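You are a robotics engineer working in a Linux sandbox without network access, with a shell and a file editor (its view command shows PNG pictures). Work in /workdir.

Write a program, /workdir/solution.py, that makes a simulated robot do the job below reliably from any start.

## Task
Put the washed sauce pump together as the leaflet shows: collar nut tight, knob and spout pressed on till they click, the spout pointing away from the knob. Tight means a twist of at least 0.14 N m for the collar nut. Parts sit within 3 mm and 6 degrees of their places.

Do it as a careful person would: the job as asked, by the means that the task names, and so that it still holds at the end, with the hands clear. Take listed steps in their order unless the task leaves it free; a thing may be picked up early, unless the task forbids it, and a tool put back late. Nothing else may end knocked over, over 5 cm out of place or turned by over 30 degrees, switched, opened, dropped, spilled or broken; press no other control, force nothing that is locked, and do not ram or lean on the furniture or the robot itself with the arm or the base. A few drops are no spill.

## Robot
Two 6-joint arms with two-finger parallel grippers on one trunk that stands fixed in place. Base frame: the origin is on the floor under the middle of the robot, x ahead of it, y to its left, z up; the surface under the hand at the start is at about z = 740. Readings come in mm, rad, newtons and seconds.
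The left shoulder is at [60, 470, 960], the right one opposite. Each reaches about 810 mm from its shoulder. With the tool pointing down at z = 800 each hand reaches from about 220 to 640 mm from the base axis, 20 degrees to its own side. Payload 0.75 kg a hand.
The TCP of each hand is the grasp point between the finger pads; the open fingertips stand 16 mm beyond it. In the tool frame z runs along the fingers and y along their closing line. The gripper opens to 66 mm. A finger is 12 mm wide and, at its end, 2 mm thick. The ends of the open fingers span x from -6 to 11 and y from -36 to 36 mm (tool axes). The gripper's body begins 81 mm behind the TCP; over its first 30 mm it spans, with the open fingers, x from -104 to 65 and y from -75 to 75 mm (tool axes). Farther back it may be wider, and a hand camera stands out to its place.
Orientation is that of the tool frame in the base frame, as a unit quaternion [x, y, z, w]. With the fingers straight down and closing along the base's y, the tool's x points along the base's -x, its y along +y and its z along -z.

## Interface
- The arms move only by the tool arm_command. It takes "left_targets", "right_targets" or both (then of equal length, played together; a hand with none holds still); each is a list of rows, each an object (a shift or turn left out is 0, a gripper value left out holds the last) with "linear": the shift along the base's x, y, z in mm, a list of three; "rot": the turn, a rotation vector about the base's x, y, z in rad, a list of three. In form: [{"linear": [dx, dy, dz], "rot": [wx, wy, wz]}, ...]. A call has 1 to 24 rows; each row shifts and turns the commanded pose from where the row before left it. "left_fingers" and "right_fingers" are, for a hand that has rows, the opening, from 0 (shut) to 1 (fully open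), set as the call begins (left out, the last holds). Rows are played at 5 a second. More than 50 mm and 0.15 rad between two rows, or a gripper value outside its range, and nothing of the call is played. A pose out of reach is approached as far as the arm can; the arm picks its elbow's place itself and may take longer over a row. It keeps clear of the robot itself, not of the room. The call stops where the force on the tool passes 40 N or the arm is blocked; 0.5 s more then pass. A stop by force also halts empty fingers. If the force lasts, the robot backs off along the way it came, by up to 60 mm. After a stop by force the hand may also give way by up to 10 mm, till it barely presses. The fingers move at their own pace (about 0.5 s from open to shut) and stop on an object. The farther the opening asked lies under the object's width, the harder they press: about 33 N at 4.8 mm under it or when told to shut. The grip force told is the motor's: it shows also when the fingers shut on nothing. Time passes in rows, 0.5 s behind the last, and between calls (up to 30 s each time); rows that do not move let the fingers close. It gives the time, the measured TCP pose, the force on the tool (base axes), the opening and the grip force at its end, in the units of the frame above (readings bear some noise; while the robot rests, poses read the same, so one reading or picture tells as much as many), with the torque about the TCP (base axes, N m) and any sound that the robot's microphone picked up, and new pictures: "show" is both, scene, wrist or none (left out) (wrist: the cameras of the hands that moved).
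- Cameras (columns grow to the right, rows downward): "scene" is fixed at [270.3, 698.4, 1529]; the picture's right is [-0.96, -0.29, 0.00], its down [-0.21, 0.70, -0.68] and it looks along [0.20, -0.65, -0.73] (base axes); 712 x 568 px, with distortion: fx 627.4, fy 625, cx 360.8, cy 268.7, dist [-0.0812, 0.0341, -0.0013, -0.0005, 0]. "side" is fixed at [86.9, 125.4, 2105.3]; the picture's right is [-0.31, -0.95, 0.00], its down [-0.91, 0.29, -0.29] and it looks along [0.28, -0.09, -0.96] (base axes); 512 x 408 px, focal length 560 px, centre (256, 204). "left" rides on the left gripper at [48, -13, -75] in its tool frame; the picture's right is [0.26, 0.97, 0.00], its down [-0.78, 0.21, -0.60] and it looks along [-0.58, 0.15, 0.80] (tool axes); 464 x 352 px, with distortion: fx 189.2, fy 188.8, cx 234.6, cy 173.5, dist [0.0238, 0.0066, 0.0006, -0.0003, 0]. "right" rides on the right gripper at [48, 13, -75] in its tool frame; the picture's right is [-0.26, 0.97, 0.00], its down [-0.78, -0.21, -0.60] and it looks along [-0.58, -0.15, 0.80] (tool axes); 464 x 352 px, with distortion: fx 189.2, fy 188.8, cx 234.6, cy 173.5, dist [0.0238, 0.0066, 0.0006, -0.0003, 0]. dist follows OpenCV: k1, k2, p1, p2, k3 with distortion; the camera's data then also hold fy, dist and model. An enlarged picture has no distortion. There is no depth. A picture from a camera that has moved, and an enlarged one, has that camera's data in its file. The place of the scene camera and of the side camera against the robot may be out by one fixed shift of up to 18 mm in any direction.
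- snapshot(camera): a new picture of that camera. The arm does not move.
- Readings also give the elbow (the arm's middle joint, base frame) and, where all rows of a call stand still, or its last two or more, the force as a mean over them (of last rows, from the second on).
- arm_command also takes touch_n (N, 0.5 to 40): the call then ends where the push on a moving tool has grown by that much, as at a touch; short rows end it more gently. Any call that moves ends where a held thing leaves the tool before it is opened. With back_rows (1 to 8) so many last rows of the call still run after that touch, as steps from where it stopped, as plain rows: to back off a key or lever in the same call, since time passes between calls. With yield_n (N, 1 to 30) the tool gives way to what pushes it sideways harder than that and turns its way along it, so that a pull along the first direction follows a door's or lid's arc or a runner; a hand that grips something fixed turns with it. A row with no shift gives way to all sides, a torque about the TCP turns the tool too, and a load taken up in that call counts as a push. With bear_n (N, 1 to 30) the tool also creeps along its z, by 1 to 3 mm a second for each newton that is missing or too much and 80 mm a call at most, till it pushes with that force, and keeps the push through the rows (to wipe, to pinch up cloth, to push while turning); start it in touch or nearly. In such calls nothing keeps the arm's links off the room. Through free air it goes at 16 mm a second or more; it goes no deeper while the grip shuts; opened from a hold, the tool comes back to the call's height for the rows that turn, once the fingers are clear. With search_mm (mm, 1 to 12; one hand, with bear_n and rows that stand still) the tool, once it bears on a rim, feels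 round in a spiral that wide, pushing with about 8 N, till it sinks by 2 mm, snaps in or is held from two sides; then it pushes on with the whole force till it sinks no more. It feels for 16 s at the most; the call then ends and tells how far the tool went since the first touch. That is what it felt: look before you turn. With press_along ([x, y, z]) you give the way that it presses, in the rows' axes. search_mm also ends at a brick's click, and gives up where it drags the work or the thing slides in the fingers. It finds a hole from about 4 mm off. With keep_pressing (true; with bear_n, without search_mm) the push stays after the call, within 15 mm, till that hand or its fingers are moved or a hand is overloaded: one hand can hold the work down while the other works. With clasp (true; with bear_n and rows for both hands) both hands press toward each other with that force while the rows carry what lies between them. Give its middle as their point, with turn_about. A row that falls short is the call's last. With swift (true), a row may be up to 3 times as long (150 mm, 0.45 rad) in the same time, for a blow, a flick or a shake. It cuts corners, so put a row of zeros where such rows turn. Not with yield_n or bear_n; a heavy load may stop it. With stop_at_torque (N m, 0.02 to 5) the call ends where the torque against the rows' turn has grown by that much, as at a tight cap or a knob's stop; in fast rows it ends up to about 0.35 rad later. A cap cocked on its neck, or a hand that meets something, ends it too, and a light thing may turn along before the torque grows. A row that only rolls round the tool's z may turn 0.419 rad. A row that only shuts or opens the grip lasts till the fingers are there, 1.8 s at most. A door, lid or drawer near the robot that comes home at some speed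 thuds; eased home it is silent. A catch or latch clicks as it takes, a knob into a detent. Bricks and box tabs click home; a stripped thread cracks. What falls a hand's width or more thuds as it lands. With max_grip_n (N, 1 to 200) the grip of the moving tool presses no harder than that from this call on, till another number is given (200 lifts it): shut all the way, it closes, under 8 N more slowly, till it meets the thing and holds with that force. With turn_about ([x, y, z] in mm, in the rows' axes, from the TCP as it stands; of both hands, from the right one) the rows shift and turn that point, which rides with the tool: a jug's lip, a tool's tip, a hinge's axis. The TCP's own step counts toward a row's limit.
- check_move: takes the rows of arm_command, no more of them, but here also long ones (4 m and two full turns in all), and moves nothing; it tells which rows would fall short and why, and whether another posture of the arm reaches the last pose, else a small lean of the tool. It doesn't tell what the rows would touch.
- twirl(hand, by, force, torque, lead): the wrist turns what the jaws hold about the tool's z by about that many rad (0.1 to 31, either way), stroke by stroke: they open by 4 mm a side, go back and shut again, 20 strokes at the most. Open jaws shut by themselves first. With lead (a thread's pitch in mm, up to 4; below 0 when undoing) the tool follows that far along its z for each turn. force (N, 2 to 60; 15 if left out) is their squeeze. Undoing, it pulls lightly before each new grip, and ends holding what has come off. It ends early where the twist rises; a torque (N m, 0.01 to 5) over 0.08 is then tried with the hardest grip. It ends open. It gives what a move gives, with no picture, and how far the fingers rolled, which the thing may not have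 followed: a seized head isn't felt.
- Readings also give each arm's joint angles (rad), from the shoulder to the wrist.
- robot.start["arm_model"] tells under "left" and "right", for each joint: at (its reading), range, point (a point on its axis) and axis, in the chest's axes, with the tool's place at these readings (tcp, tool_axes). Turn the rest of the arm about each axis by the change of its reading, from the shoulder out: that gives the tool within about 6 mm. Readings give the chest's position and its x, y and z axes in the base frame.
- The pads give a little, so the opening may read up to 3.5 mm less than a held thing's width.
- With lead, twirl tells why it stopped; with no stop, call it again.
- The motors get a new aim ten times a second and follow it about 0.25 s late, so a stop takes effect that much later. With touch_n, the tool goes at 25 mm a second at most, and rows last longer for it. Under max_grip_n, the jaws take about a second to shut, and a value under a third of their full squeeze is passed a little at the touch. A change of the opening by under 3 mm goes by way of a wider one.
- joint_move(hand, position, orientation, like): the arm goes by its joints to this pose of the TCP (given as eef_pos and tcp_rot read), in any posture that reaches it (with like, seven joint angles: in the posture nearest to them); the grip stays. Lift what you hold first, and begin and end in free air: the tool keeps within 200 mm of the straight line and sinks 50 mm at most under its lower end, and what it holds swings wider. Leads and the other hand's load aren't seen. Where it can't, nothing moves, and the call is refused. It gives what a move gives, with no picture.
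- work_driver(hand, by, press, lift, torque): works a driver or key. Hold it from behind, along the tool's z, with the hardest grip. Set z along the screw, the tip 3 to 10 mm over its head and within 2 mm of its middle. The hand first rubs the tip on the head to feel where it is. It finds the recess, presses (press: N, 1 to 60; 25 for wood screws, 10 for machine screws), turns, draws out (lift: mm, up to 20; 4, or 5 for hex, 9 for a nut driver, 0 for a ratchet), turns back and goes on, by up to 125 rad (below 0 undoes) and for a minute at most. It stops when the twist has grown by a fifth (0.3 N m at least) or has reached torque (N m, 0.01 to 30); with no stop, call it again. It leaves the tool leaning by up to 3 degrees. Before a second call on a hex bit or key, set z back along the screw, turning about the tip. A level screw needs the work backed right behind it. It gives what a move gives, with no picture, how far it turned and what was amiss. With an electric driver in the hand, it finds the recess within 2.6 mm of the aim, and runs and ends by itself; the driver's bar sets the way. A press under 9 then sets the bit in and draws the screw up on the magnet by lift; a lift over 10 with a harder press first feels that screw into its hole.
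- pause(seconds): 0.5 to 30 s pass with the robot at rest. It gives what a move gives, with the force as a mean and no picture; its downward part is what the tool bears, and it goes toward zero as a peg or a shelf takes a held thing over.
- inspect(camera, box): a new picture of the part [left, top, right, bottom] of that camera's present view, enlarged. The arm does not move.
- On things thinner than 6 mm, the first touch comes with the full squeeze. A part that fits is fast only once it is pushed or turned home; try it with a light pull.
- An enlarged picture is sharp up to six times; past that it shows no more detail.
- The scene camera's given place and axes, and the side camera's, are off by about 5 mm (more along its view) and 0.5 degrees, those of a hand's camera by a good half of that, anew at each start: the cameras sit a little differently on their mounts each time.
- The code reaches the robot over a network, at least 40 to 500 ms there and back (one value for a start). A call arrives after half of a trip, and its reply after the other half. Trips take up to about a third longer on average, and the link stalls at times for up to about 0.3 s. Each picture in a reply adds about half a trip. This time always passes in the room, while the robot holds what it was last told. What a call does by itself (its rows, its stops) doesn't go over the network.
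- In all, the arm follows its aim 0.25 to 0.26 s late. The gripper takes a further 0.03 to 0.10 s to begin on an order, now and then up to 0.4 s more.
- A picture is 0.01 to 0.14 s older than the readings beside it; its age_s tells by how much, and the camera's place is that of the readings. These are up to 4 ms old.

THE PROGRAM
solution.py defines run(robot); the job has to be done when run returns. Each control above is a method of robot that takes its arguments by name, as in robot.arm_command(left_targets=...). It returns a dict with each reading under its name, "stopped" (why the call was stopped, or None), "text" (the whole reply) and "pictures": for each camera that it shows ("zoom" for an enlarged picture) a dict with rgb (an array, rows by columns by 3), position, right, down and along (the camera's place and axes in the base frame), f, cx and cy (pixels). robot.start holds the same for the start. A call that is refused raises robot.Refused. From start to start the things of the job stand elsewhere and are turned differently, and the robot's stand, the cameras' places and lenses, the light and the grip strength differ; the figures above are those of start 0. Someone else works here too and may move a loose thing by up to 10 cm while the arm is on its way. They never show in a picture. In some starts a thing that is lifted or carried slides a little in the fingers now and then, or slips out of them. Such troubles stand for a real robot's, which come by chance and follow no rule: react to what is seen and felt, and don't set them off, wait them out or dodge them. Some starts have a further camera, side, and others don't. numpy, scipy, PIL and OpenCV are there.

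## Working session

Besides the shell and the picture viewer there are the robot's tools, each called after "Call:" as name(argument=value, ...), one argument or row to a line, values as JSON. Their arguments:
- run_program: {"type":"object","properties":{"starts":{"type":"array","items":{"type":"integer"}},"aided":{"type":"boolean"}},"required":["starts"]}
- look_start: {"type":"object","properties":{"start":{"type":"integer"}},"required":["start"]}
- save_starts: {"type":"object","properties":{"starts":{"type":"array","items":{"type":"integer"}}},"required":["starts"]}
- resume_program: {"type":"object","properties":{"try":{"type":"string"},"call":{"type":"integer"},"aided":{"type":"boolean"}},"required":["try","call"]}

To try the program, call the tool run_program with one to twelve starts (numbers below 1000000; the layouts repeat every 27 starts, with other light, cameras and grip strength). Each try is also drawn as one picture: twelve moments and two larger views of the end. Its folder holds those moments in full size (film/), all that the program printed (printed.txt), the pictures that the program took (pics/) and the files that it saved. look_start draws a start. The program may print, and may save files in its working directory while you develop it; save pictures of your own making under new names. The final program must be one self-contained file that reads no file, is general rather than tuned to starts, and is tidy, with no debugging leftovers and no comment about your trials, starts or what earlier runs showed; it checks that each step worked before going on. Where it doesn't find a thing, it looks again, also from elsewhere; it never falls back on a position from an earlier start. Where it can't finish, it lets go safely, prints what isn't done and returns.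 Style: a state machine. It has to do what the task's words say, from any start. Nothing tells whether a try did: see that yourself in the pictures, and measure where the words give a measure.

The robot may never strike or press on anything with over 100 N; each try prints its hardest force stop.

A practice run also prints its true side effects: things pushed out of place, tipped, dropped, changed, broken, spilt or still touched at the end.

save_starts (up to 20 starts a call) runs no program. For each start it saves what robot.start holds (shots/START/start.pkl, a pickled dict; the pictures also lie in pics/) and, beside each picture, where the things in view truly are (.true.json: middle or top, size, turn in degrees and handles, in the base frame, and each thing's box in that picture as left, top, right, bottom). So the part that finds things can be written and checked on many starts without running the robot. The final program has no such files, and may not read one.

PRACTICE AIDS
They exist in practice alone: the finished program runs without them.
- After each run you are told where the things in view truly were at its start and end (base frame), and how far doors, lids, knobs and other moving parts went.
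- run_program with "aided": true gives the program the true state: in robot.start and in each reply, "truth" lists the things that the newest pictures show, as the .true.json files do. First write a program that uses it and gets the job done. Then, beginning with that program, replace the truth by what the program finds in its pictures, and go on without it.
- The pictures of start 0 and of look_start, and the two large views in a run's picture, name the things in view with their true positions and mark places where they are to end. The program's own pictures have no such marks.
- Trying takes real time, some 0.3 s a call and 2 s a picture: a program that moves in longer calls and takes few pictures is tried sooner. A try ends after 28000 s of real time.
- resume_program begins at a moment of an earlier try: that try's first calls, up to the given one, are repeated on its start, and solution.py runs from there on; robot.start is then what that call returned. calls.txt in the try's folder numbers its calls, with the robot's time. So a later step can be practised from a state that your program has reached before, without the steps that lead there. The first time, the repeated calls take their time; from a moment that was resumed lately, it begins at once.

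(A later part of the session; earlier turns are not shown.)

```bash
cd /workdir && cat src/d_vision.py src/e_arm.py
```

```text
# ---------------------------------------------------------------- fitting shapes to pictures


class Thing:
    """Something with a pose, which may ride on a parent: a part, a fixture, a piece of the robot or a camera."""

    def __init__(self, shape=None, local=None, parent=None, margin=0.5):
        self.shape, self.local, self.parent, self.margin = shape, local, parent, margin

    @property
    def T(self):
        return self.parent.T @ self.local if self.parent else self.local

    @T.setter
    def T(self, T):
        self.local = inv(self.parent.T) @ T if self.parent else T

    @property
    def middle(self):
        return apply(self.T, self.shape.middle)

    def attach(self, parent):
        self.parent, self.T = parent, self.T

    def rides(self, other):
        return self is other or (self.parent is not None and self.parent.rides(other))

    def distance(self, points):
        return self.shape.distance(apply(inv(self.T), points))


def disc(size):
    return cv2.getStructuringElement(cv2.MORPH_ELLIPSE, (size, size))


def told_pose(picture):
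    R = np.c_[picture["right"], picture["down"], picture["along"]]
    return pose(Rotation.from_matrix(R).as_matrix(), picture["position"])


class View:
    """One picture, the eye that took it and the things that may stand in its way."""

    def __init__(self, picture, eye, screens=()):
        self.rgb, self.eye, self.screens = np.asarray(picture["rgb"]), eye, list(screens)
        self.f = np.array([picture["f"], picture.get("fy", picture["f"])])
        self.centre = np.array([picture["cx"], picture["cy"]]) - 0.5
        self.lens = picture.get("dist", np.zeros(5))
        self.size = np.array(self.rgb.shape[1::-1])
        self.cache = {}

    def project(self, points):
        """Pixels and depths of points."""
        c = (points - self.eye.T[:3, 3]) @ self.eye.T[:3, :3]
        xy = np.clip(c[..., :2] / np.maximum(c[..., 2:], 1), -3, 3)
        if np.any(self.lens):
            k1, k2, p1, p2, _ = self.lens
            r2 = dot(xy, xy)[..., None]
            xy = xy * (1 + k1 * r2 + k2 * r2 * r2 + 2 * (xy @ (p2, p1))[..., None]) + r2 * (p2, p1)
        return xy * self.f + self.centre, c[..., 2]

    def frames(self, points, border=3):
        uv, depth = self.project(points)
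        return (depth > 15) & (uv > border).all(-1) & (uv < self.size - 1 - border).all(-1)

    def sees(self, points, owner=None, screens=None):
        """Which points are in the picture and not hidden."""
        seen, eye = self.frames(points), self.eye.T[:3, 3]
        others = [s for s in (self.screens if screens is None else screens) if s is not owner]
        for thing in ([owner] if owner else []) + others:
            way, off = unit(points - eye), thing.middle - eye
            near = seen & (norm(np.cross(way, off)) < thing.shape.radius + thing.margin)
            if near.any():
                back = inv(thing.T)
                margin = -0.4 if thing is owner else thing.margin
                seen[near] = ~thing.shape.hides(apply(back, points[near]), apply(back, eye), margin)
        return seen

    def slopes(self, blur):
        """Colour gradients along columns and rows, in units of the picture's grain."""
        if blur not in self.cache:
            tone = cv2.GaussianBlur(np.log(self.rgb.astype(np.float32) + 25), (0, 0), blur)
            tone = tone @ np.float32([[1, 2, 1], [1, -2, 1], [1, 0, -2]])
            gx, gy = cv2.Scharr(tone, -1, 1, 0) / 32, cv2.Scharr(tone, -1, 0, 1) / 32
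            grain = max(np.median(norm(gx[::4, ::4])), 0.008 / blur)
            self.cache[blur] = gx / np.float32(grain), gy / np.float32(grain)
        return self.cache[blur]

    def looks(self, colour):
        """How much (0 to 1) each pixel has a colour. The green board gives the measure of light and cast."""
        if "tones" not in self.cache:
            tones = np.log(cv2.blur(self.rgb, (3, 3)) + np.float32(6))
            tones = tones @ np.float32([[1 / 3, 1, 0], [1 / 3, -1, -1], [1 / 3, 0, 1]])
            some = tones[::5, ::5].reshape(-1, 3)
            green = some[(some[:, 1] < -0.2) & (some[:, 1] > -0.6) & (some[:, 2] < -0.14)]
            measure = np.median(green, 0) + (0, 0.34, 0.26) if len(green) > len(some) / 30 else (4.4, 0, 0)
            self.cache["tones"] = (tones - np.float32(measure)).transpose(2, 0, 1)
        if colour not in self.cache:
            light, red, blue = self.cache["tones"]
            if colour == "yellow":
                much = ramp(blue, -0.45, -0.7) * ramp(red, -0.15, 0)
            elif colour == "red":
                much = ramp(red, 0.35, 0.55) * ramp(blue, -0.6, -0.4)
            elif colour == "cream":
                much = ramp(np.hypot(red - 0.04, blue + 0.11), 0.17, 0.08)
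            else:
                bare = np.minimum(np.hypot(red + 0.34, blue + 0.26), np.hypot(red - 0.15, blue + 0.24))
                tint = np.hypot(red + 0.02, blue + 0.01)
                grey = ramp(bare - tint / 2, -0.07, 0.06) * ramp(tint, 0.4, 0.3)
                much = {"bare": ramp(bare, 0.16, 0.09), "steel": grey, "black": grey * ramp(light, 1.0, -0.45),
                        "white": grey * ramp(light, -0.4, 0.2)}[colour]
            self.cache[colour] = much
        return self.cache[colour]

    def colour_at(self, colour, points):
        column, row = np.clip(np.rint(self.project(points)[0]), 0, self.size - 1).astype(int).T
        return self.looks(colour)[row, column]

    def filled(self, thing):
        """This view with its grain of edges run together, so that open work shows as one body."""
        gap = int(np.clip(thing.shape.gaps * self.f[0] / max(self.project(thing.middle)[1], 15), 3, 61)) | 1
        if ("filled", gap) not in self.cache:
            gx, gy = self.slopes(1.0)
            busy = np.clip(12 * np.hypot(norm(gx), norm(gy)), 30, 255).astype(np.uint8)
            busy = cv2.dilate(cv2.erode(cv2.erode(cv2.dilate(busy, disc(gap)), disc(gap + 2)), disc(gap)), disc(gap))
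            wire = cv2.dilate(np.uint8(255 * self.looks("steel")), disc(gap)) * np.float32(ramp(busy, 60, 150) / 255)
            view = self.cache["filled", gap] = copy.copy(self)
            view.rgb, view.cache = np.dstack([busy] * 3), {"steel": wire}
        return self.cache["filled", gap]

    def edges_near(self, uv, normal, reach):
        """Offsets and strengths (0 to 1) of the best few edges along each normal."""
        steps = np.arange(-reach - 1, reach + 2)
        at = (uv[:, None] + steps[None, :, None] * normal[:, None]).astype(np.float32)
        gx, gy = (cv2.remap(g, at, None, cv2.INTER_CUBIC) for g in self.slopes(1.6 if reach > 9 else 1.0))
        nx, ny = normal[:, 0, None, None], normal[:, 1, None, None]
        across, along = norm(gx * nx + gy * ny), norm(gy * nx - gx * ny)
        before, here, after = across[:, :-2], across[:, 1:-1], across[:, 2:]
        clear = np.maximum(here - 1.5 * along[:, 1:-1] - 1.5, 0) * ((here > before) & (here >= after))
        offset = steps[1:-1] + np.clip(0.5 * (after - before) / np.maximum(2 * here - before - after, 1e-6), -1, 1)
        strength = clear / (clear + 6)
        best = np.argsort(-strength * (1 - 0.5 * abs(offset) / reach), 1)[:, :5]
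        return np.take_along_axis(offset, best, 1), np.take_along_axis(strength, best, 1)


def elbow_room(uv):
    """Weights for pixels that add up to one in each small square of the picture."""
    _, cell, crowd = np.unique((uv // 12) @ (1, 4096), return_inverse=True, return_counts=True)
    return 1 / crowd[cell]


class Outline:
    """The edges of one thing that one view should show."""

    def __init__(self, view, thing, most=500):
        shape = thing.shape
        self.view, self.thing = view.filled(thing) if shape.gaps else view, thing
        index, border = shape.outline(apply(inv(thing.T), view.eye.T[:3, 3]), most)
        seen = view.sees(apply(thing.T, shape.edge[index]), thing)
        self.points, self.way, self.border = shape.edge[index[seen]], unit(shape.way[index[seen]]), border[seen]

    def pixels(self):
        """Where the edges fall, and their normals there."""
        uv = self.view.project(apply(self.thing.T, self.points))[0]
        way = unit(self.view.project(apply(self.thing.T, self.points + 0.1 * self.way))[0] - uv)
        return uv, way[:, ::-1] * (1, -1)

    def measure(self, reach):
        """Looks for the edges within so many pixels of where they should be."""
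        view, points = self.view, apply(self.thing.T, self.points)
        self.uv, self.normal = self.pixels()
        self.offset, self.strength = view.edges_near(self.uv, self.normal, reach)
        self.pull = np.stack([dot(view.project(points + 0.05 * e)[0] - self.uv, self.normal) / 0.05
                              for e in (X, Y, Z)], 1)
        self.trust = np.where(self.border, 1.0, 0.3) * elbow_room(self.uv)

    def lever(self, mover):
        """How far each edge moves in the picture for each of the six ways that the mover can step."""
        sign = self.thing.rides(mover) - self.view.eye.rides(mover)
        return sign * np.c_[self.pull, np.cross(apply(self.thing.T, self.points) - mover.T[:3, 3], self.pull)]

    def match(self, moved, width):
        """The offset that each edge asks for, and its weight, once the edges have moved by so much."""
        vote = self.strength * np.exp(-0.5 * ((self.offset - moved[:, None]) / width) ** 2)
        total = vote.sum(1)
        sharp = vote ** 2
        return (sharp * self.offset).sum(1) / (sharp.sum(1) + 1e-30), self.trust * total / (total + 0.15)

    def support(self, within=1.5):
        """For each edge, how plainly (0 to 1) the picture shows it where it should be."""
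        offset, strength = self.view.edges_near(*self.pixels(), int(2 * within) + 1)
        return np.minimum(1, 2.5 * (strength * np.exp(-0.5 * (offset / within) ** 2)).max(1))


def outlines(views, things, most=500):
    found = [Outline(view, thing, most) for view in views for thing in things
             if view.frames(apply(thing.T, thing.shape.edge[::23])).any()]
    return [o for o in found if len(o.points) >= 6]


def fit(views, things, free, reaches=(12, 7, 4, 3), most=500):
    """Moves things and eyes till the outlines lie on the pictures' edges.

    free maps each thing or eye that may move, parents first, to the information matrix of its present pose.
    Gives the covariance of the steps of them all, in that order.
    """
    slot = {mover: slice(6 * i, 6 * i + 6) for i, mover in enumerate(free)}
    home = {mover: Thing(None, mover.local, mover.parent) for mover in free}
    prior = np.zeros((6 * len(free),) * 2)
    for mover, s in slot.items():
        prior[s, s] = free[mover]
    for round_, reach in enumerate(reaches):
        if round_ % 2 == 0:
            lines = outlines(views, things, most)
        for line in lines:
            line.measure(reach)
            line.J = np.hstack([line.lever(mover) for mover in free])
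        back = np.concatenate([step_to(mover.T, home[mover].T) for mover in free])
        step = np.zeros(len(prior))
        for width in np.geomspace(0.6 * reach, max(0.2 * reach, 0.8), 6):
            H, g = prior.copy(), prior @ back
            for line in lines:
                target, weight = line.match(line.J @ step, width)
                weighted = line.J.T * (weight / max(0.6, width / 2) ** 2)
                H += weighted @ line.J
                g += weighted @ target
            step = np.linalg.solve(H, g)
        for mover, s in reversed(slot.items()):
            mover.T = nudge(mover.T, step[s])
    return inv(H)


def support(views, things, within=1.5):
    """The share of the things' outlines that the views bear out."""
    lines = outlines(views, things, 250)
    shown = [line.support(within)[line.border] for line in lines]
    return np.concatenate(shown + [np.zeros(3)]).mean()


def explained(views, thing):
    """The length of the thing's edges that the views show, less that of those they don't."""
    return sum((line.support(2) - 0.45) @ elbow_room(line.pixels()[0]) for line in outlines(views, [thing], 900))


def evidence(views, thing):
    """How well (0 to 1) outline and colours bear out that the thing is there, and how much of it should show."""
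    total = shown = 0
    for view in views:
        index = thing.shape.front(apply(inv(thing.T), view.eye.T[:3, 3]), 80)
        points = apply(thing.T, thing.shape.skin[index])
        seen, colours = view.sees(points, thing), thing.shape.colour[index]
        if seen.sum() > 4:
            tinted = view.filled(thing) if thing.shape.gaps else view
            coloured = sum(tinted.colour_at(c, points[seen & (colours == c)]).sum() for c in set(colours)) / seen.sum()
            within = max(1.3, 0.4 * view.f[0] / view.project(thing.middle)[1])
            total += seen.mean() * support([view], [thing], min(within, 4)) * ramp(coloured, 0.1, 0.7)
            shown += seen.mean()
    return total / (shown + 0.1), shown


def edge_maps(view, cell):
    """For eight directions of the normal, how plainly an edge runs through each cell of the picture."""
    if ("maps", cell) not in view.cache:
        gx, gy = view.slopes(1.0 if cell < 4 else 1.6)
        xx, xy, yy = dot(gx, gx), dot(gx, gy), dot(gy, gy)
        size = np.sqrt(np.hypot(xx - yy, 2 * xy))
        size = np.maximum(size - 0.7 * cv2.blur(size, (7, 7)) - 1, 0)
        size, way = size / (size + 2), np.arctan2(2 * xy, xx - yy)
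        maps = []
        for k in range(8):
            m = size * np.clip(3 * np.cos(way - np.float32(k * np.pi / 4)) - 1.7, 0, 1)
            m = cv2.GaussianBlur(cv2.dilate(m, np.ones((cell + 1, cell + 1))), (0, 0), 0.4 * cell)[::cell, ::cell]
            maps.append(m - 0.7 * cv2.blur(m, (9, 9)))
        view.cache["maps", cell] = np.pad(np.array(maps), ((0, 0), (1, 1), (1, 1)))
    return view.cache["maps", cell]


def edge_score(view, uv, normal, cell):
    maps = edge_maps(view, cell)
    k = np.rint(np.arctan2(normal[..., 1], normal[..., 0]) * 8 / np.pi).astype(int) % 8
    at = np.clip(uv / cell + 1.5, 0, np.array(maps.shape[:0:-1]) - 1).astype(int)
    return maps[k, at[..., 1], at[..., 0]]


def hunt(views, things, mover, steps, cell, keep=4):
    """The few poses, out of the mover's pose nudged by each step, that put most outline on edges."""
    score = np.zeros(len(steps))
    turns, origin = Rotation.from_rotvec(steps[:, 3:]).as_matrix(), mover.T[:3, 3]
    for line in outlines(views, things, 100):
        points = apply(line.thing.T, np.vstack([line.points, line.points + 0.1 * line.way])) - origin
        for part in np.array_split(np.arange(len(steps)), len(steps) // 500 + 1):
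            if line.view.eye.rides(mover):
                moved = (points - steps[part, None, :3]) @ turns[part]
            else:
                moved = points @ turns[part].transpose(0, 2, 1) + steps[part, None, :3]
            uv, ahead = np.split(line.view.project(moved + origin)[0], 2, 1)
            found = edge_score(line.view, uv, (ahead - uv)[..., ::-1] * (1, -1), cell)
< truncated lines 298-345 >
... first is no step."""
    even = (np.outer(np.arange(n), np.sqrt([7, 11, 13, 2, 3, 5])) + 0.5) % 1 * 2 - 1
    return even * np.r_[np.ones(3) * mm, np.ones(3) * degrees * DEG]


def best_fit(views, things, mover, poses, known, reaches=(12, 7, 4, 3)):
    """Fits the mover from each of these poses and keeps the one that the pictures bear out best."""
    results = []
    for mover.T in poses:
        fit(views, things, {mover: known}, reaches, 250)
        results.append((support(views, things), mover.T))
    share, mover.T = max(results, key=lambda r: r[0])
    return share


def steps_at(T, frame, steps):
    """Steps along and round the axes of a frame, as steps of the pose T."""
    shifts, turns, arm = steps[:, :3] @ frame[:3, :3].T, steps[:, 3:] @ frame[:3, :3].T, T[:3, 3] - frame[:3, 3]
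    return np.c_[shifts + Rotation.from_rotvec(turns).apply(arm) - arm, turns]


def track(views, things, mover, frame, mm, degrees, tries=500):
    """Fits a mover that may be off by about so many mm and degrees along and round the axes of a frame."""
    scale = max(view.f[0] / max(view.project(frame[:3, 3])[1], 60) for view in views)
    steps = steps_at(mover.T, frame, 2 * scatter(tries, mm, degrees))
    poses = [mover.T] + hunt(views, things, mover, steps, max(3, round(1.2 * scale)), 2)
    reaches = [max(3, round(r * scale)) for r in (2.4, 1.6, 1, 0.8)]
    return best_fit(views, things, mover, poses, spread_at(mover.T, frame, mm, degrees), reaches)


class Camera:
    """One of the robot's cameras, which can be asked for pictures."""

    def __init__(self, robot, name, eye):
        self.robot, self.name, self.eye = robot, name, eye
        self.first = View(robot.start["pictures"][name], eye)

    def whole(self, screens):
        return View(self.robot.snapshot(camera=self.name)["pictures"][self.name], self.eye, screens)

    def window(self, points):
        uv = np.clip(self.first.project(points)[0], 0, self.first.size)
        return uv.min(0), uv.max(0)

    def enlarge(self, middle, share):
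        size = np.ceil(self.first.size * np.clip(share, 1 / 6, 1))
        corner = np.clip(np.rint(middle - size / 2), 0, self.first.size - size)
        window = np.r_[corner, corner + size].astype(int).tolist()
        return self.robot.inspect(camera=self.name, box=window)["pictures"]["zoom"]

    def close_up(self, points, screens):
        low, high = self.window(points)
        return View(self.enlarge((low + high) / 2, max((high - low) / self.first.size)), self.eye, screens)

    def mosaic(self, points, mm_a_pixel, screens):
        """One sharp view of all these points, put together from enlarged pictures."""
        (low, high), size = self.window(points), self.first.size
        share = np.clip(mm_a_pixel * self.first.f[0] / self.first.project(points.mean(0))[1], 1 / 6, 1)
        counts = np.ceil((high - low + 1) / (0.93 * share * size)).astype(int)
        tiles = [self.enlarge(low + (high - low) * (np.array(cell) + 0.5) / counts, share) for cell in np.ndindex(*counts)]
        f = tiles[0]["f"]
        centres = [np.array([tile["cx"], tile["cy"]]) * f / tile["f"] for tile in tiles]
        centre = np.max(centres, 0)
        total = np.zeros((*(centre - np.min(centres, 0) + size).astype(int)[::-1], 4), np.float32)
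        for tile, own in zip(tiles, centres):
            fade = np.float32(np.outer(*map(np.hanning, tile["rgb"].shape[:2])) + 1e-4)[..., None]
            total += cv2.warpAffine(np.dstack([tile["rgb"] * fade, fade]), np.c_[np.eye(2) * f / tile["f"], centre - own],
                                    total.shape[1::-1], borderMode=cv2.BORDER_REPLICATE)
        rgb = (total[..., :3] / total[..., 3:]).astype(np.uint8)
        return View({"rgb": rgb, "f": f, "cx": centre[0], "cy": centre[1]}, self.eye, screens)
# ---------------------------------------------------------------- one arm

UPPER, CROOK, FORE, HAND = np.hypot(59.55, 300), np.arctan2(59.55, 300), 300.0, 199.75
LOWEST = np.array([-3.054, -1.815, 0.035, -3.054, -1.833, -3.054])
HIGHEST = np.array([3.054, 1.222, 3.107, 3.054, 2.199, 3.054])
STIFFNESS = np.array([100, 220, 220, 55, 110, 25])


def weight_on(q):
    """Roughly the torque that the arm's weight puts on each joint (N m)."""
    (_, _, _, s3, s4, _), (_, _, _, c3, c4, _) = np.sin(q).T, np.cos(q).T
    s, c = np.sin(q.T[1] + q.T[2]), np.cos(q.T[1] + q.T[2])
    elbow = 4 * s + 0.8 * (s * c4 + c * c3 * s4)
    return np.array([0 * s, 6 * np.sin(q.T[1] + CROOK) + elbow, elbow, -0.8 * s * s3 * s4,
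                     0.8 * (c * s4 + s * c3 * c4), 0 * s]).T


class Linkage:
    """Where joint readings truly put a hand: the arm's geometry, with errors that are learnt from its camera.

    The errors are a step of the whole arm, an offset and a sag of each joint, and a passing step of the hand.
    """
    PASSING = np.r_[[1.5] * 3, [0.5 * DEG] * 3] ** 2
    GRAIN = np.r_[[0.4] * 3, [0.08 * DEG] * 3] ** 2

    def __init__(self, side, q):
        self.side, self.shoulder = side, np.array([60, -470 * side, 960.0])
        self.errors = np.zeros(24)
        self.doubt = np.diag(np.r_[np.r_[[30] * 3, np.array([0.5, 0.5, 0.7, 0.7, 0.7, 1, 4, 3, 4]) * DEG,
                                         0, 0.002, 0.002, 0.015, 0.015, 0] ** 2, self.PASSING])
        self.learn(q, self.true_pose(q), inv(inv(self.pose_doubt(q)) + spread(12, 90)))

    def frames(self, q):
        """The frames of the six joints and of the tool, by the book."""
        q, s = np.asarray(q).T, self.side
        links = (shift(self.shoulder) @ about(2, s * q[0]), about(1, q[1]),
                 shift((59.55, 0, 300)) @ about(1, q[2] - np.pi / 2), shift(FORE * X) @ about(0, s * q[3]),
                 about(1, q[4]), about(0, s * q[5]), shift(HAND * X) @ about(1, np.pi / 2))
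        return list(itertools.accumulate(links, np.matmul))

    def jacobian(self, q):
        *joints, tool = self.frames(q)
        axes = np.array([T[:3, k] * (1 if k == 1 else self.side) for T, k in zip(joints, (2, 1, 1, 0, 1, 0))])
        return np.c_[np.cross(axes, tool[:3, 3] - np.array(joints)[:, :3, 3]), axes].T

    def book_joints(self, T):
        """Joint angles for tool poses by the book, always with the wrist bent the same way."""
        wrist = T[..., :3, 3] - HAND * T[..., :3, 2] - self.shoulder
        way, span = np.arctan2(wrist[..., 1], wrist[..., 0]), np.clip(norm(wrist), 20, UPPER + FORE - 1e-3)
        slope = angle(wrist, Z)
        upper = slope - np.arccos((UPPER ** 2 + span ** 2 - FORE ** 2) / (2 * UPPER * span)) - CROOK
        fore = slope + np.arccos((FORE ** 2 + span ** 2 - UPPER ** 2) / (2 * FORE * span))
        M = about(1, np.pi / 2 - fore) @ about(2, -way) @ T
        return np.stack([self.side * way, upper, fore - upper,
                         self.side * np.arctan2(M[..., 1, 2], -M[..., 2, 2]),
                         np.arccos(np.clip(M[..., 0, 2], -1, 1)),
                         self.side * np.arctan2(M[..., 0, 1], -M[..., 0, 0])], -1)

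    def offsets(self, q, errors):
        return errors[6:12] + errors[12:18] * weight_on(q)

    def ends(self, errors):
        return shift(errors[:3]) @ turn(errors[3:6], self.shoulder), nudge(np.eye(4), errors[18:])

    def true_pose(self, q, errors=None):
        errors = self.errors if errors is None else errors
        base, hand = self.ends(errors)
        return base @ self.frames(q + self.offsets(q, errors))[-1] @ hand

    def joints(self, T):
        """The readings at which the hand truly has these poses."""
        base, hand = self.ends(self.errors)
        true = self.book_joints(inv(base) @ T @ inv(hand))
        return true - self.offsets(true - self.offsets(true, self.errors), self.errors)

    def slopes(self, q):
        T = self.true_pose(q)
        return np.array([step_to(T, self.true_pose(q, self.errors + 1e-5 * e)) for e in np.eye(24)]).T / 1e-5

    def pose_doubt(self, q):
        J = self.slopes(q)
        return J @ self.doubt @ J.T

    def learn(self, q, T, doubt):
        """Takes in that the hand was seen at T, which leaves it in so much doubt."""
        J = self.slopes(q)
        before = J @ self.doubt @ J.T
        gain = self.doubt @ J.T @ inv(before)
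        for _ in range(4):
            self.errors = self.errors + gain @ step_to(self.true_pose(q), T)
        self.doubt = self.doubt - gain @ (before - doubt) @ gain.T
        self.doubt = (self.doubt + self.doubt.T) / 2

    def forget(self, moved):
        """Lets the passing error fade as the joints move."""
        kept = np.r_[np.ones(18), np.full(6, np.exp(-moved / 0.6))]
        self.errors, self.doubt = self.errors * kept, self.doubt * np.outer(kept, kept)
        self.doubt[18:, 18:] += np.diag((1 - kept[18:] ** 2) * self.PASSING + (moved > 0) * self.GRAIN)


class Lag:
    """How far a motor must aim past its joint to move it: sag and friction, both learnt as the arm moves."""
    SAG = np.array([0, 2.7, 2.4, 13, 10.5, 0]) / 1000
    DRAG = np.array([[4.5, 4.5, 5.5, 1.2, 1.5, 3.3], [0, 1.05, 0, 0, 0, 0]]) / 1000
    SCATTER = np.array([1.0, 2.6, 5, 3, 4.3, 4]) / 1000

    def __init__(self):
        self.learnt = np.tile([0.0, 1.0], (6, 1))
        self.doubt = np.array([np.diag([s, 0.25]) ** 2 for s in self.SCATTER])

    def terms(self, q, way):
        return np.c_[np.ones(6), way * (self.DRAG[0] + self.DRAG[1] * abs(weight_on(q)))]

    def lead(self, q, way):
        return dot(self.terms(q, way), self.learnt) - self.SAG * weight_on(q)

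    def unsettle(self, much):
        self.doubt[:, 0, 0] += much * self.SCATTER ** 2

    def learn(self, q, way, lead, joints):
        terms = self.terms(q, way)
        spread_ = dot(self.doubt, terms[:, None])
        gain = joints[:, None] * spread_ / (dot(spread_, terms) + self.SCATTER ** 2)[:, None]
        self.learnt += gain * np.clip(lead - self.lead(q, way), -5 * self.SCATTER, 5 * self.SCATTER)[:, None]
        self.doubt -= gain[:, :, None] * spread_[:, None]


class Trouble(Exception):
    """Something didn't go as planned."""


class Arm:
    """Moves one arm by its joints, making up for their friction, and keeps track of its hand."""

    def __init__(self, robot, name):
        self.robot, self.name, self.side = robot, name, 1 if name == "right" else -1
        self.q = np.delete(robot.start[name + "_joint angles"], 2)
        self.links = Linkage(self.side, self.q)
        self.hand, self.clicked = Thing(PALM, margin=3), False
        self.fingers = [Thing(shape, None, self.hand, 1.2) for shape in FINGERS]
        self.read(robot.start)
        self.eye = Thing(None, inv(self.links.frames(self.q)[-1]) @ told_pose(robot.start["pictures"][name]), self.hand)
        self.aim, self.way, self.lag = self.q, np.zeros(6), Lag()
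        self.exerts = np.zeros(6)

    def read(self, reply):
        q = np.delete(reply[self.name + "_joint angles"], 2)
        missing = reply[self.name + "_eef_pos"] - self.links.frames(q)[-1][:3, 3]
        q += np.clip(np.linalg.pinv(self.links.jacobian(q)[:3]) @ missing, -5e-4, 5e-4)
        self.links.forget(norm(q - self.q))
        self.q, self.hand.T = q, self.links.true_pose(q)
        self.force, self.torque = (np.array(reply[self.name + key]) for key in ("_wrist_force", "_ft_torque"))
        self.width, self.reply = reply[self.name + "_gripper_width"], reply
        self.clicked |= any(sound in str(reply.get("heard")) for sound in ("snap", "click"))
        for finger, side in zip(self.fingers, (1, -1)):
            finger.local = shift(side * self.width / 2 * Y)

    def jump(self, q):
        """Lets the robot find its own way to these joint angles, which also tells where it aims."""
        T = self.links.frames(q)[-1]
        self.read(self.robot.joint_move(hand=self.name, position=T[:3, 3].tolist(), like=np.insert(q, 2, 0).tolist(),
                                        orientation=Rotation.from_matrix(T[:3, :3]).as_quat().tolist()))
        self.aim, self.way = q, np.zeros(6)

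    def send(self, aims, opening=None, **options):
        """Has the motors aim at these joint angles in turn."""
        poses, rows = self.links.frames(np.vstack([self.aim, *aims]))[-1], []
        for step in map(step_to, poses, poses[1:]):
            n = int(max(norm(step[:3]) / 49, norm(step[3:]) / 0.147)) + 1
            rows += [{"linear": (step[:3] / n).tolist(), "rot": (step[3:] / n).tolist()}] * n
        if opening is not None:
            options[self.name + "_fingers"] = float(np.clip(opening / 66, 0, 1))
        for first in range(0, len(rows), 24):
            self.read(self.robot.arm_command(**{self.name + "_targets": rows[first:first + 24]}, **options))
            if why := self.reply["stopped"]:
                self.aim = self.q
                if "is now the measured" not in why:
                    self.jump(self.q + self.lag.lead(self.q, 0))
                raise Trouble(f"the {self.name} arm was {why}")
        self.aim = aims[-1]

    def give(self, q):
        """How far the joints give under the force and torque that the hand is to exert."""
        return self.exerts * np.repeat((0.001, 1), 3) @ self.links.jacobian(q) / STIFFNESS

    def follow(self, path, free=True, **options):
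        """Takes the joints along a path. In free air, where they come to rest tells how they lag."""
        aims, last, driven, start = [], self.q, np.zeros(6, bool), self.q
        for q in path:
            moves = abs(q - last) > 0.5 * Lag.SCATTER
            self.way, last = np.where(moves, np.sign(q - last), self.way), np.where(moves, q, last)
            driven |= moves
            aims.append(q + self.lag.lead(q, self.way) + self.give(q))
        self.lag.unsettle(0.05 + min(2 * norm(path[-1] - start), 1))
        self.send(aims, **options)
        if free:
            self.lag.learn(self.q, self.way, self.aim - self.q - self.give(self.q), driven)

    def line(self, goals, pace):
        """The joint path that takes the hand straight to each of these poses, at so many mm a row."""
        poses = [self.hand.T]
        for goal in goals:
            step = step_to(poses[-1], goal)
            n = int(max(norm(step[:3]), 250 * norm(step[3:])) / pace) + 1
            poses += [nudge(poses[-1], share * step) for share in np.arange(1, n + 1) / n]
        return np.unwrap(self.links.joints(np.array(poses)), axis=0)[1:]

    def glide(self, *goals, pace=10, **options):
        self.follow(self.line(goals, pace), **options)

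    def settle(self, goal, run_up, across, up):
        """Comes to a pose from one side, a few times over if the hand comes to rest too far from it."""
        for attempt in range(5):
            self.glide(shift(run_up) @ goal, shift(run_up / 2) @ goal, goal)
            miss = step_to(self.hand.T, goal) / (1 + 0.15 * attempt)
            if norm(miss[:2]) < across and abs(miss[2]) < up:
                break

    def grip(self, opening, force=200):
        self.send([self.aim] * 2, opening, max_grip_n=force)
```

```bash
cd /workdir && sed -n 295,348p src/d_vision.py; cat src/f_parts.py src/g_scene.py
```

```text
                moved = points @ turns[part].transpose(0, 2, 1) + steps[part, None, :3]
            uv, ahead = np.split(line.view.project(moved + origin)[0], 2, 1)
            found = edge_score(line.view, uv, (ahead - uv)[..., ::-1] * (1, -1), cell)
            score[part] += found @ np.where(line.border, 1, 0.3) * min(1, np.ptp(uv[0], axis=0).max() / cell / 12)
    best, size = [], steps.std(0) + 1e-9
    for i in np.argsort(-score)[:60]:
        if len(best) < keep and all(norm((steps[i] - steps[j]) / size) > 0.7 for j in best):
            best.append(i)
    return [nudge(mover.T, steps[i]) for i in best]


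def likely_poses(view, shape, rests, spots):
    """Ways for a shape to rest on the spots, each with how well it suits the view's edges and colours."""
    eye, colours = view.eye.T[:3, 3], sorted(set(shape.colour))
    scale = view.f[0] / np.median(view.project(spots)[1])
    cell = max(3, round(2.2 * scale))
    view = view.filled(Thing(shape, shift(spots.mean(0)))) if shape.gaps else view
    tinted = [np.pad(cv2.blur(view.looks(c), (cell, cell))[::cell, ::cell], 1) for c in colours]
    maps = np.vstack([edge_maps(view, cell), tinted])
    strides = np.array([1, maps.shape[2]])
    index = (view.project(spots)[0] / cell + 1.5).astype(int) @ strides
    near = cv2.dilate(cv2.blur(np.max(tinted, 0), (3, 3)), disc(int(shape.radius * scale / cell) + 5 | 1))
    spots, index = (a[near.take(index, mode="clip") > 0.5] for a in (spots, index))
    blocks, found = (spots[:, :2] // (0.12 * view.f[0] / scale)) @ (1, 100), []
    for block in np.unique(blocks):
        here = np.flatnonzero(blocks == block)
        middle = spots[here].mean(0)
        ways = np.rint(5 * unit((eye - middle) @ rests[:, :3, :3])).tolist()
        points, tints = (np.array(a) for a in zip(*[shape.aspect(tuple(way)) for way in ways]))
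        uv = (view.project(apply(rests, points) + middle)[0] - view.project(middle)[0]) / cell
        rim, _, outside, inside = np.split(np.rint(uv).astype(int) @ strides, [40, 80, 100], 1)
        rim += np.rint(heading(uv[:, 40:80] - uv[:, :40]) * 8 / np.pi + 4).astype(int) % 8 * maps[0].size
        inside += (8 + np.searchsorted(colours, tints)) * maps[0].size
        spot, rest = np.nonzero(maps.take(index[here, None, None] + inside[:, ::4], mode="clip").mean(-1) > 0.45)
        score = sum(weight * maps.take(index[here[spot], None] + offsets[rest], mode="clip").mean(-1)
                    for weight, offsets in ((3, rim), (1, inside), (-0.6, outside + 8 * maps[0].size)))
        found += [(score[i], shift(spots[here[spot[i]]]) @ rests[rest[i]]) for i in np.argsort(-score)[:25]]
    return found


def distinct(found, keep):
    """The best few scored poses that differ from each other."""
    best = []
    for _, T in sorted(found, key=lambda f: -f[0])[:300]:
        if len(best) < keep and all(norm(step_to(T, other) / np.repeat((15, 0.7), 3)) > 1 for other in best):
            best.append(T)
    return best


def scatter(n, mm, degrees):
    """Steps strewn evenly up to these limits; the first is no step."""
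    even = (np.outer(np.arange(n), np.sqrt([7, 11, 13, 2, 3, 5])) + 0.5) % 1 * 2 - 1
    return even * np.r_[np.ones(3) * mm, np.ones(3) * degrees * DEG]

# ---------------------------------------------------------------- the parts and how they can be held

ALL_ROUND = round_z(24)
EITHER_END = np.vstack([ALL_ROUND, ALL_ROUND @ about(0, np.pi)])
PITCHES = about(1, np.arange(48) * 7.5 * DEG)
EVERY_WAY = (ALL_ROUND[:, None] @ PITCHES).reshape(-1, 4, 4)
SPARE, NEAR, FAR = 9, 22, 60


def barrier(value, easy, limit):
    """A cost that is nothing while the value is easy, 4 at its limit and steep beyond."""
    x = np.square(np.maximum((easy - value) / (easy - limit), 0))
    return x + 3 * x * x * x


def hand_balls(opening):
    """Middles and radii of balls that fill the hand, the more amply the farther they are from the fingertips."""
    balls = np.vstack([(FINGER_BALLS + (0, opening / 2, 0, 0)) * (1, side, 1, 1) for side in (1, -1)] + [PALM_BALLS])
    return balls[:, :3], balls[:, 3] + 0.05 * (16 - balls[:, 2])


def backed(H, mm):
    """Hand poses drawn back along the fingers, and after a while upward too."""
    beyond = max(mm - NEAR, 0)
    return shift(0.6 * beyond * Z) @ H @ shift((0.5 * beyond - mm) * Z)


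def hold(at, width, depth, ways=PITCHES, cost=0.0):
    """Grasps, turned in all these ways, that have a point of a part so deep past the TCP."""
    return [(grasp, width, cost) for grasp in shift(at) @ ways @ shift((-3, 0, -depth))]


class Part(Thing):
    """A loose thing.

    rests: the ways in which it lies on something flat (rotation vectors, degrees); the first few are steady.
    twins: the turns round its middle that leave it as it was. alike: one that leaves it looking much the same.
    """

    def __init__(self, name, shape, rests, holds=(), twins=None, alike=None, steady=1, squeeze=200, weight=0,
                 slack=1.0):
        super().__init__(shape)
        self.name, self.squeeze, self.weight, self.steady, self.slack = name, squeeze, weight, steady, slack
        self.seated, self.not_at = False, []
        self.twins = round_z(1) if twins is None else shift(shape.middle) @ twins @ shift(-shape.middle)
        self.alike = [pose()] + ([] if alike is None else [turn(np.pi * alike, shape.middle)])
        self.stands = [shift(np.r_[-apply(R, shape.middle)[:2], -apply(R, shape.touch)[:, 2].min()]) @ R
                       for R in map(turn, np.array(rests) * DEG)]
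        self.rests = np.vstack([self.yawed(T, 36 if shape.radius > 30 else 12) for T in self.stands])
        if holds:
            grasps, widths, costs = map(np.array, zip(*holds))
            for width in set(widths):
                middles, radii = hand_balls(width + SPARE)
                for mm in 0, 15:
                    some = (widths == width) & (costs < 8)
                    gaps = shape.distance(apply(backed(grasps[some], mm), middles)) - radii
                    costs[some] += barrier(gaps.min(1), 3.5, 0.5)
            self.grasps, self.widths, self.costs = grasps[costs < 8], widths[costs < 8], costs[costs < 8]

    def yawed(self, stand, n):
        return round_z(1 if len(self.twins) > 1 and abs(stand[2, 2]) > 0.99 else n) @ stand


def make_parts():
    up, lying, over = 0 * X, 90 * X, 180 * X
    across, coarse = about(2, np.array([1, -1]) * np.pi / 2)[:, None] @ PITCHES, EVERY_WAY[::2]
    tabs = [grasp for x in (-74.2, 74.2) for ways in across for grasp in hold((x, 0, 23), 3, 8, ways)]
    tubes = [grasp for x, width in ((BARREL_X, 32), (OUTLET_X, 23)) for z, ways in ((102, EVERY_WAY), (65, coarse), (35, coarse))
             for grasp in hold((x, 0, z), width, 8, ways)]
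    pipes = hold(26 * Z, 24, 9, EVERY_WAY) + hold(8 * Z, 16, 10, coarse, 1) + hold(44 * Z, 12, 11, coarse, 2)
    pipes += hold((30, 0, 60), 12, 11.5, about(1, np.pi / 2) @ coarse, 1)
    rod = hold(72 * Z, 10, 6) + hold(68 * Z, 10, 12, cost=0.5) + hold(30 * Z, 10, 11) + hold(7 * Z, 25, 9)
    rims = hold(8 * Z, 22, 12) + hold(11 * Z, 22, 12, cost=1.5)
    rims += [grasp for roll in about(0, np.array([-16, 16]) * DEG) for grasp in hold(8 * Z, 23, 13, roll @ PITCHES, 4)]
    return [Part("jar", JAR, [up]),
            Part("lid", LID, [up], tabs, alike=Z, weight=1.5),
            Part("pump body", BODY, [up, 91 * X, -91 * X], tubes, alike=Z, steady=3, weight=2.5),
            Part("collar nut", NUT, [up, lying, over], hold(16 * Z, 45, 6) + hold(21 * Z, 45, 10, cost=1), ALL_ROUND, X),
            Part("knob", KNOB, [up, lying, over], hold(11.5 * Z, 36, 9) + hold(11.5 * Z, 36, 13, cost=1), ALL_ROUND, X),
            Part("spout", SPOUT, [103 * X, -103 * X, 31 * Y], pipes, steady=2),
            Part("plunger", PLUNGER, [up, 96 * X], rod, ALL_ROUND, steady=2),
            Part("spring", SPRING, [up, lying], hold(33 * Z, 24, 8), EITHER_END, squeeze=10),
            *[Part("ring", RING, [up, lying], rims, EITHER_END, squeeze=14) for _ in range(2)],
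            *[Part("ball", BALL, [up], hold(0 * Z, 14, 10, round_z(1)) + hold(0 * Z, 14, 13, round_z(1), 1.5), EVERY_WAY,
                   squeeze=14, slack=2.0) for _ in range(2)]]
# ---------------------------------------------------------------- finding things

FLAT = (50, 50, 0.3), (0.3, 0.3, 30)


def board_in(view):
    """The board's pose as one fixed view has it, or None."""
    r, g, b = cv2.blur(view.rgb, (5, 5)).transpose(2, 0, 1).astype(np.float32) + 3
    green = np.float32((g > 1.2 * r) & (g > 1.13 * b))
    board, best = Thing(BOARD), 0.35
    cells = grid(np.arange(-400, 400, 4), np.arange(-700, 700, 4), [0]).reshape(200, 350, 3)
    for T in shift((500, 0, BOARD_TOP)) @ about(2, np.arange(-30, 31, 2) * DEG):
        seen = cv2.remap(green, view.project(apply(T, cells))[0].astype(np.float32), None, cv2.INTER_LINEAR)
        share = cv2.blur(cv2.blur(seen, (155, 71), borderType=cv2.BORDER_CONSTANT), (5, 5))
        if share.max() > best:
            best, board.T = share.max(), T @ shift(cells.reshape(-1, 3)[share.argmax()])
    if board.T is None:
        return None
    poses = hunt([view], [board], board, scatter(1500, (12, 12, 18), (0, 0, 2)), 3)
    return board.T if best_fit([view], [board], board, poses, spread(15, (0.7, 0.7, 3))) > 0.3 else None


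class Scene:
    """What stands on the table, and how to find it. Its frame is the board's mean place in the fixed views."""

    def __init__(self, views):
        told = {view.eye: T for view in views if (T := board_in(view)) is not None}
        if not told:
            raise Trouble("the draining board is not in sight")
        middle = np.mean(list(told.values()), 0)
        self.board = Thing(BOARD, shift(np.r_[middle[:2, 3], BOARD_TOP]) @ about(2, heading(middle[:, 0])))
        for eye, T in told.items():
            eye.T = self.board.T @ inv(T) @ eye.T
        self.leaflet, self.parts = Part("leaflet", LEAFLET, [0 * X]), make_parts()
        self.jar, self.lid, self.body, self.nut, self.knob, self.spout, self.plunger, self.spring = self.parts[:8]
        self.rings, self.balls = self.parts[8:10], self.parts[10:]

    @property
    def things(self):
        return [thing for thing in (self.board, self.leaflet, *self.parts) if thing.local is not None]

    @property
    def pump(self):
        return [thing for thing in self.things if thing.rides(self.jar)]

    def spots(self):
        """Points all over the table, the board and the jar where a part may lie."""
        spots = apply(self.board.T, grid(np.arange(-225, 280, 3), np.arange(-450, 451, 3), [TABLE - BOARD_TOP]))
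        for thing, height in (self.board, 0), (self.jar, JAR_RIM + 3 if self.lid.seated else JAR_FLOOR):
            if thing.local is not None:
                spots[(abs(apply(inv(thing.T), spots)) < thing.shape.high)[:, :2].all(1), 2] = thing.T[2, 3] + height
        return spots

    def gaps(self, points, but=None):
        """How far points are from the table, the robot's trunk and the things."""
        gap = np.minimum(points[..., 2] - TABLE, np.maximum(*(points - TRUNK.high).T[::2]).T)
        for thing in self.things:
            if thing is not but:
                near = norm(points - thing.middle) < thing.shape.radius + 70
                near &= points[..., 2] < apply(thing.T, thing.shape.touch)[:, 2].max() + 70
                gap[near] = np.minimum(gap[near], thing.distance(points[near]))
        return gap

    def unknown(self, points):
        """How deep (0 to 1) points are in the low space beside the board, where other things may lie."""
        return ramp(abs(apply(inv(self.board.T), points)[..., 1]), 340, 420) * ramp(points[..., 2], 880, 800)

    def drop(self, part, way, most):
        """Slides a part along a way till it rests on something, if that is within so many mm."""
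        points = apply(part.T, part.shape.touch)
        under = [t for t in self.things if t is not part and t.middle[2] < part.middle[2] + 12
                 and t.distance(part.middle) < part.shape.radius + most and t in (self.board, self.lid)]
        above, below = -most, most
        while below - above > 0.4:
            t = (above + below) / 2
            moved = points + t * way
            free = min([moved[:, 2].min() - TABLE] + [thing.distance(moved).min() for thing in under]) > -0.3
            above, below = (t, below) if free else (above, t)
        if -most < above and below < most:
            part.T = shift(above * way) @ part.T
        return -most < above and below < most

    def fit_loose(self, views, part, T, mm=4):
        """Fits a part that lies near this pose, level or leaning on something, and gives the evidence for it."""
        part.T, results = T, []
        views = [view for view in views if view.frames(part.middle)]
        if not views:
            return 0
        scale = max(view.f[0] / view.project(part.middle)[1] for view in views)
        main = max(views, key=lambda view: view.sees(apply(T, part.shape.touch[::10])).sum())
        sight = unit(part.middle - main.eye.T[:3, 3])
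        for lean in 7, 0.5:
            if lean < 1:
                up = min((part.T[:3, :3] @ stand[2, :3] for stand in part.stands), key=lambda up: angle(up, Z))
                part.T = turn(swing(up, Z), part.middle) @ part.T
            self.drop(part, sight, 22)
            steps = steps_at(part.T, shift(part.middle), scatter(400, (mm, mm, 0), (lean, lean, 6)))
            part.T, mm = hunt(views, [part], part, steps, max(3, round(scale)), 1)[0], 2
            for depth, reaches in (3, (6, 4)), (0.7, (3, 3)):
                known = spread_at(part.T, shift(part.middle), (3, 3, depth), (lean, lean, 8))
                fit(views, [part], {part: known}, [round(r * max(1, scale / 2)) for r in reaches], 200)
                free, rests = part.T, self.drop(part, sight, 8)
            aloft = abs(free - part.T)[2, 3] if rests else 0 if part.parent else 8
            part.T = free
            results.append((evidence(views, part)[0] - 0.005 * lean - 0.03 * max(aloft - 2, 0), part.T))
        score, part.T = max(results, key=lambda r: r[0])
        return score - 0.5 * any(t.distance(apply(part.T, part.shape.touch)).min() < -3 or norm(t.middle - part.middle) < 9
                                 for t in self.things[1:] if t is not part)

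    def guesses(self, view, part, spots):
        """Likely poses of a part on these spots, level or leaning off an edge of the board."""
        coarse, which = np.unique((spots[:, :2] // 12) @ (1, 1000), return_index=True, return_inverse=True)[1:]
        spots = spots[view.sees(spots[coarse] + 25 * Z)[which] & view.frames(spots)]
        ways = [(part.rests, spots)]
        for out in (X, -X, Y, -Y) * (part.shape is not BALL):
            at = apply(inv(self.board.T), spots)
            beyond = at @ out - abs(out) @ BOARD.high
            band = spots[(abs(beyond - 8) < 0.6 * part.shape.radius) & (abs(at) < BOARD.high + 30).all(1)]
            lean = turn(self.board.T[:3, :3] @ np.cross(Z, out) * min(17, 800 / part.shape.radius) * DEG)
            ways.append((lean @ part.rests, np.c_[band[:, :2], np.full(len(band), TABLE + 8)]))
        return distinct([f for rests, at in ways if len(at) for f in likely_poses(view, part.shape, rests, at)], 5)

    def fit_closely(self, view, part):
        """Fits a part in a close view, which also tells the ways round that look alike from afar."""
        results = [(self.fit_loose([view], part, part.T, 6), explained([view], part) + 2, part.T)]
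        for flip in part.alike[1:]:
            results.append((self.fit_loose([view], part, results[0][2] @ flip, 5), explained([view], part), part.T))
        score, _, part.T = max(results, key=lambda r: r[1] + 20 * r[0])
        return score

    def screen(self, views):
        for view in views:
            view.screens = [t for t in view.screens if not isinstance(t, Part) and t is not self.board] + self.things

    def find(self, views, part, near=None, least=0.42):
        """Looks for a part, anywhere or near a point. Gives whether it was found; if not, it has no pose."""
        part.parent, part.local, results = None, None, [(least, None)]
        spots = self.spots()
        spots = spots if near is None else spots[norm((spots - near)[:, :2]) < 130]
        self.screen(views)
        for rank, poses in enumerate(itertools.zip_longest(*[self.guesses(view, part, spots) for view in views])):
            for T in (T for T in poses if T is not None):
                score = self.fit_loose(views, part, T)
                results.append((score - 0.15 * sum(norm(part.middle - point) < 15 for point in part.not_at), part.T))
            if max(score for score, _ in results) > 0.85 - 0.1 * rank:
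                break
        part.local = max(results, key=lambda r: r[0])[1]
        self.screen(views)
        return part.local is not None

    def find_pump(self, views):
        """Looks for the jar, with all that is in it, round where it was. Gives whether it was found."""
        jar, was = self.jar, self.jar.T
        poses = [was] + hunt(views, self.pump, jar, scatter(16000, (125, 125, 0), (0, 0, 45)), 7, 8)
        if best_fit(views, self.pump, jar, poses, spread((20, 20, 2), (1, 1, 15)), (14, 9, 6, 4, 3)) < 0.45:
            jar.T = was
        return jar.T is not was

    def review(self, views):
        """Makes sure that the loose parts are where they were, and looks for those that aren't."""
        self.screen(views)
        if self.jar.local is not None:
            self.find_pump(views)
        for part in self.parts[1:]:
            if part.local is not None and not part.parent:
                was, (score, shown) = part.T, evidence(views, part)
                part.T = None if shown > 0.5 and score < 0.4 and self.fit_loose(views, part, was, 6) < 0.35 else was
                self.screen(views)
        for part in self.parts:
            if part.local is None:
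                self.find(views, part)

    def sits(self, view, part, seat):
        """Whether a part is down on its seat. If not, it has the pose where it was seen, or none."""
        part.local, results = seat, []
        home = part.T
        for height, mm, degrees, tries in (0, (1, 1, 2), 2, 500), (15, (4, 4, 9), 6, 5000):
            part.T = shift(height * Z) @ home
            share = track([view], [part], part, shift(part.middle), mm, degrees, tries)
            results.append((share - 0.008 * height, part.local))
            if share > 0.7:
                break
        share, part.local = max(results, key=lambda r: r[0])
        if share < 0.35:
            part.parent = part.local = None
            return False
        rise = apply(part.local - seat, part.shape.touch)[:, 2]
        if abs(rise.mean()) > 3 or abs(rise).max() > 5:
            return False
        part.local = shift(np.r_[part.local[:2, 3], seat[2, 3]]) @ about(2, heading(part.local[:, 0]))
        return True

    def lies_inside(self, view, part, mouth):
        """Whether a view down a tube shows a ball in it, or shows that the spring has left its mouth free."""
        if part.shape is BALL:
            inside = view.colour_at("red", mouth + grid(*[np.arange(-8, 8.1, 0.5)] * 2, [0])).mean() > 0.05
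        else:
            inside = support([view], [self.body]) > 0.4
        if not inside:
            part.parent = part.local = None
        return inside

    def find_leaflet(self, views):
        self.leaflet.T = self.board.T @ shift((270, 0, TABLE - BOARD_TOP))
        poses = hunt(views, [self.leaflet], self.leaflet, scatter(12000, (130, 200, 0), (0, 0, 30)), 10, 8)
        if best_fit(views, [self.leaflet], self.leaflet, poses, spread(*FLAT), (20, 12, 7, 4)) < 0.4:
            self.leaflet.local = None
```

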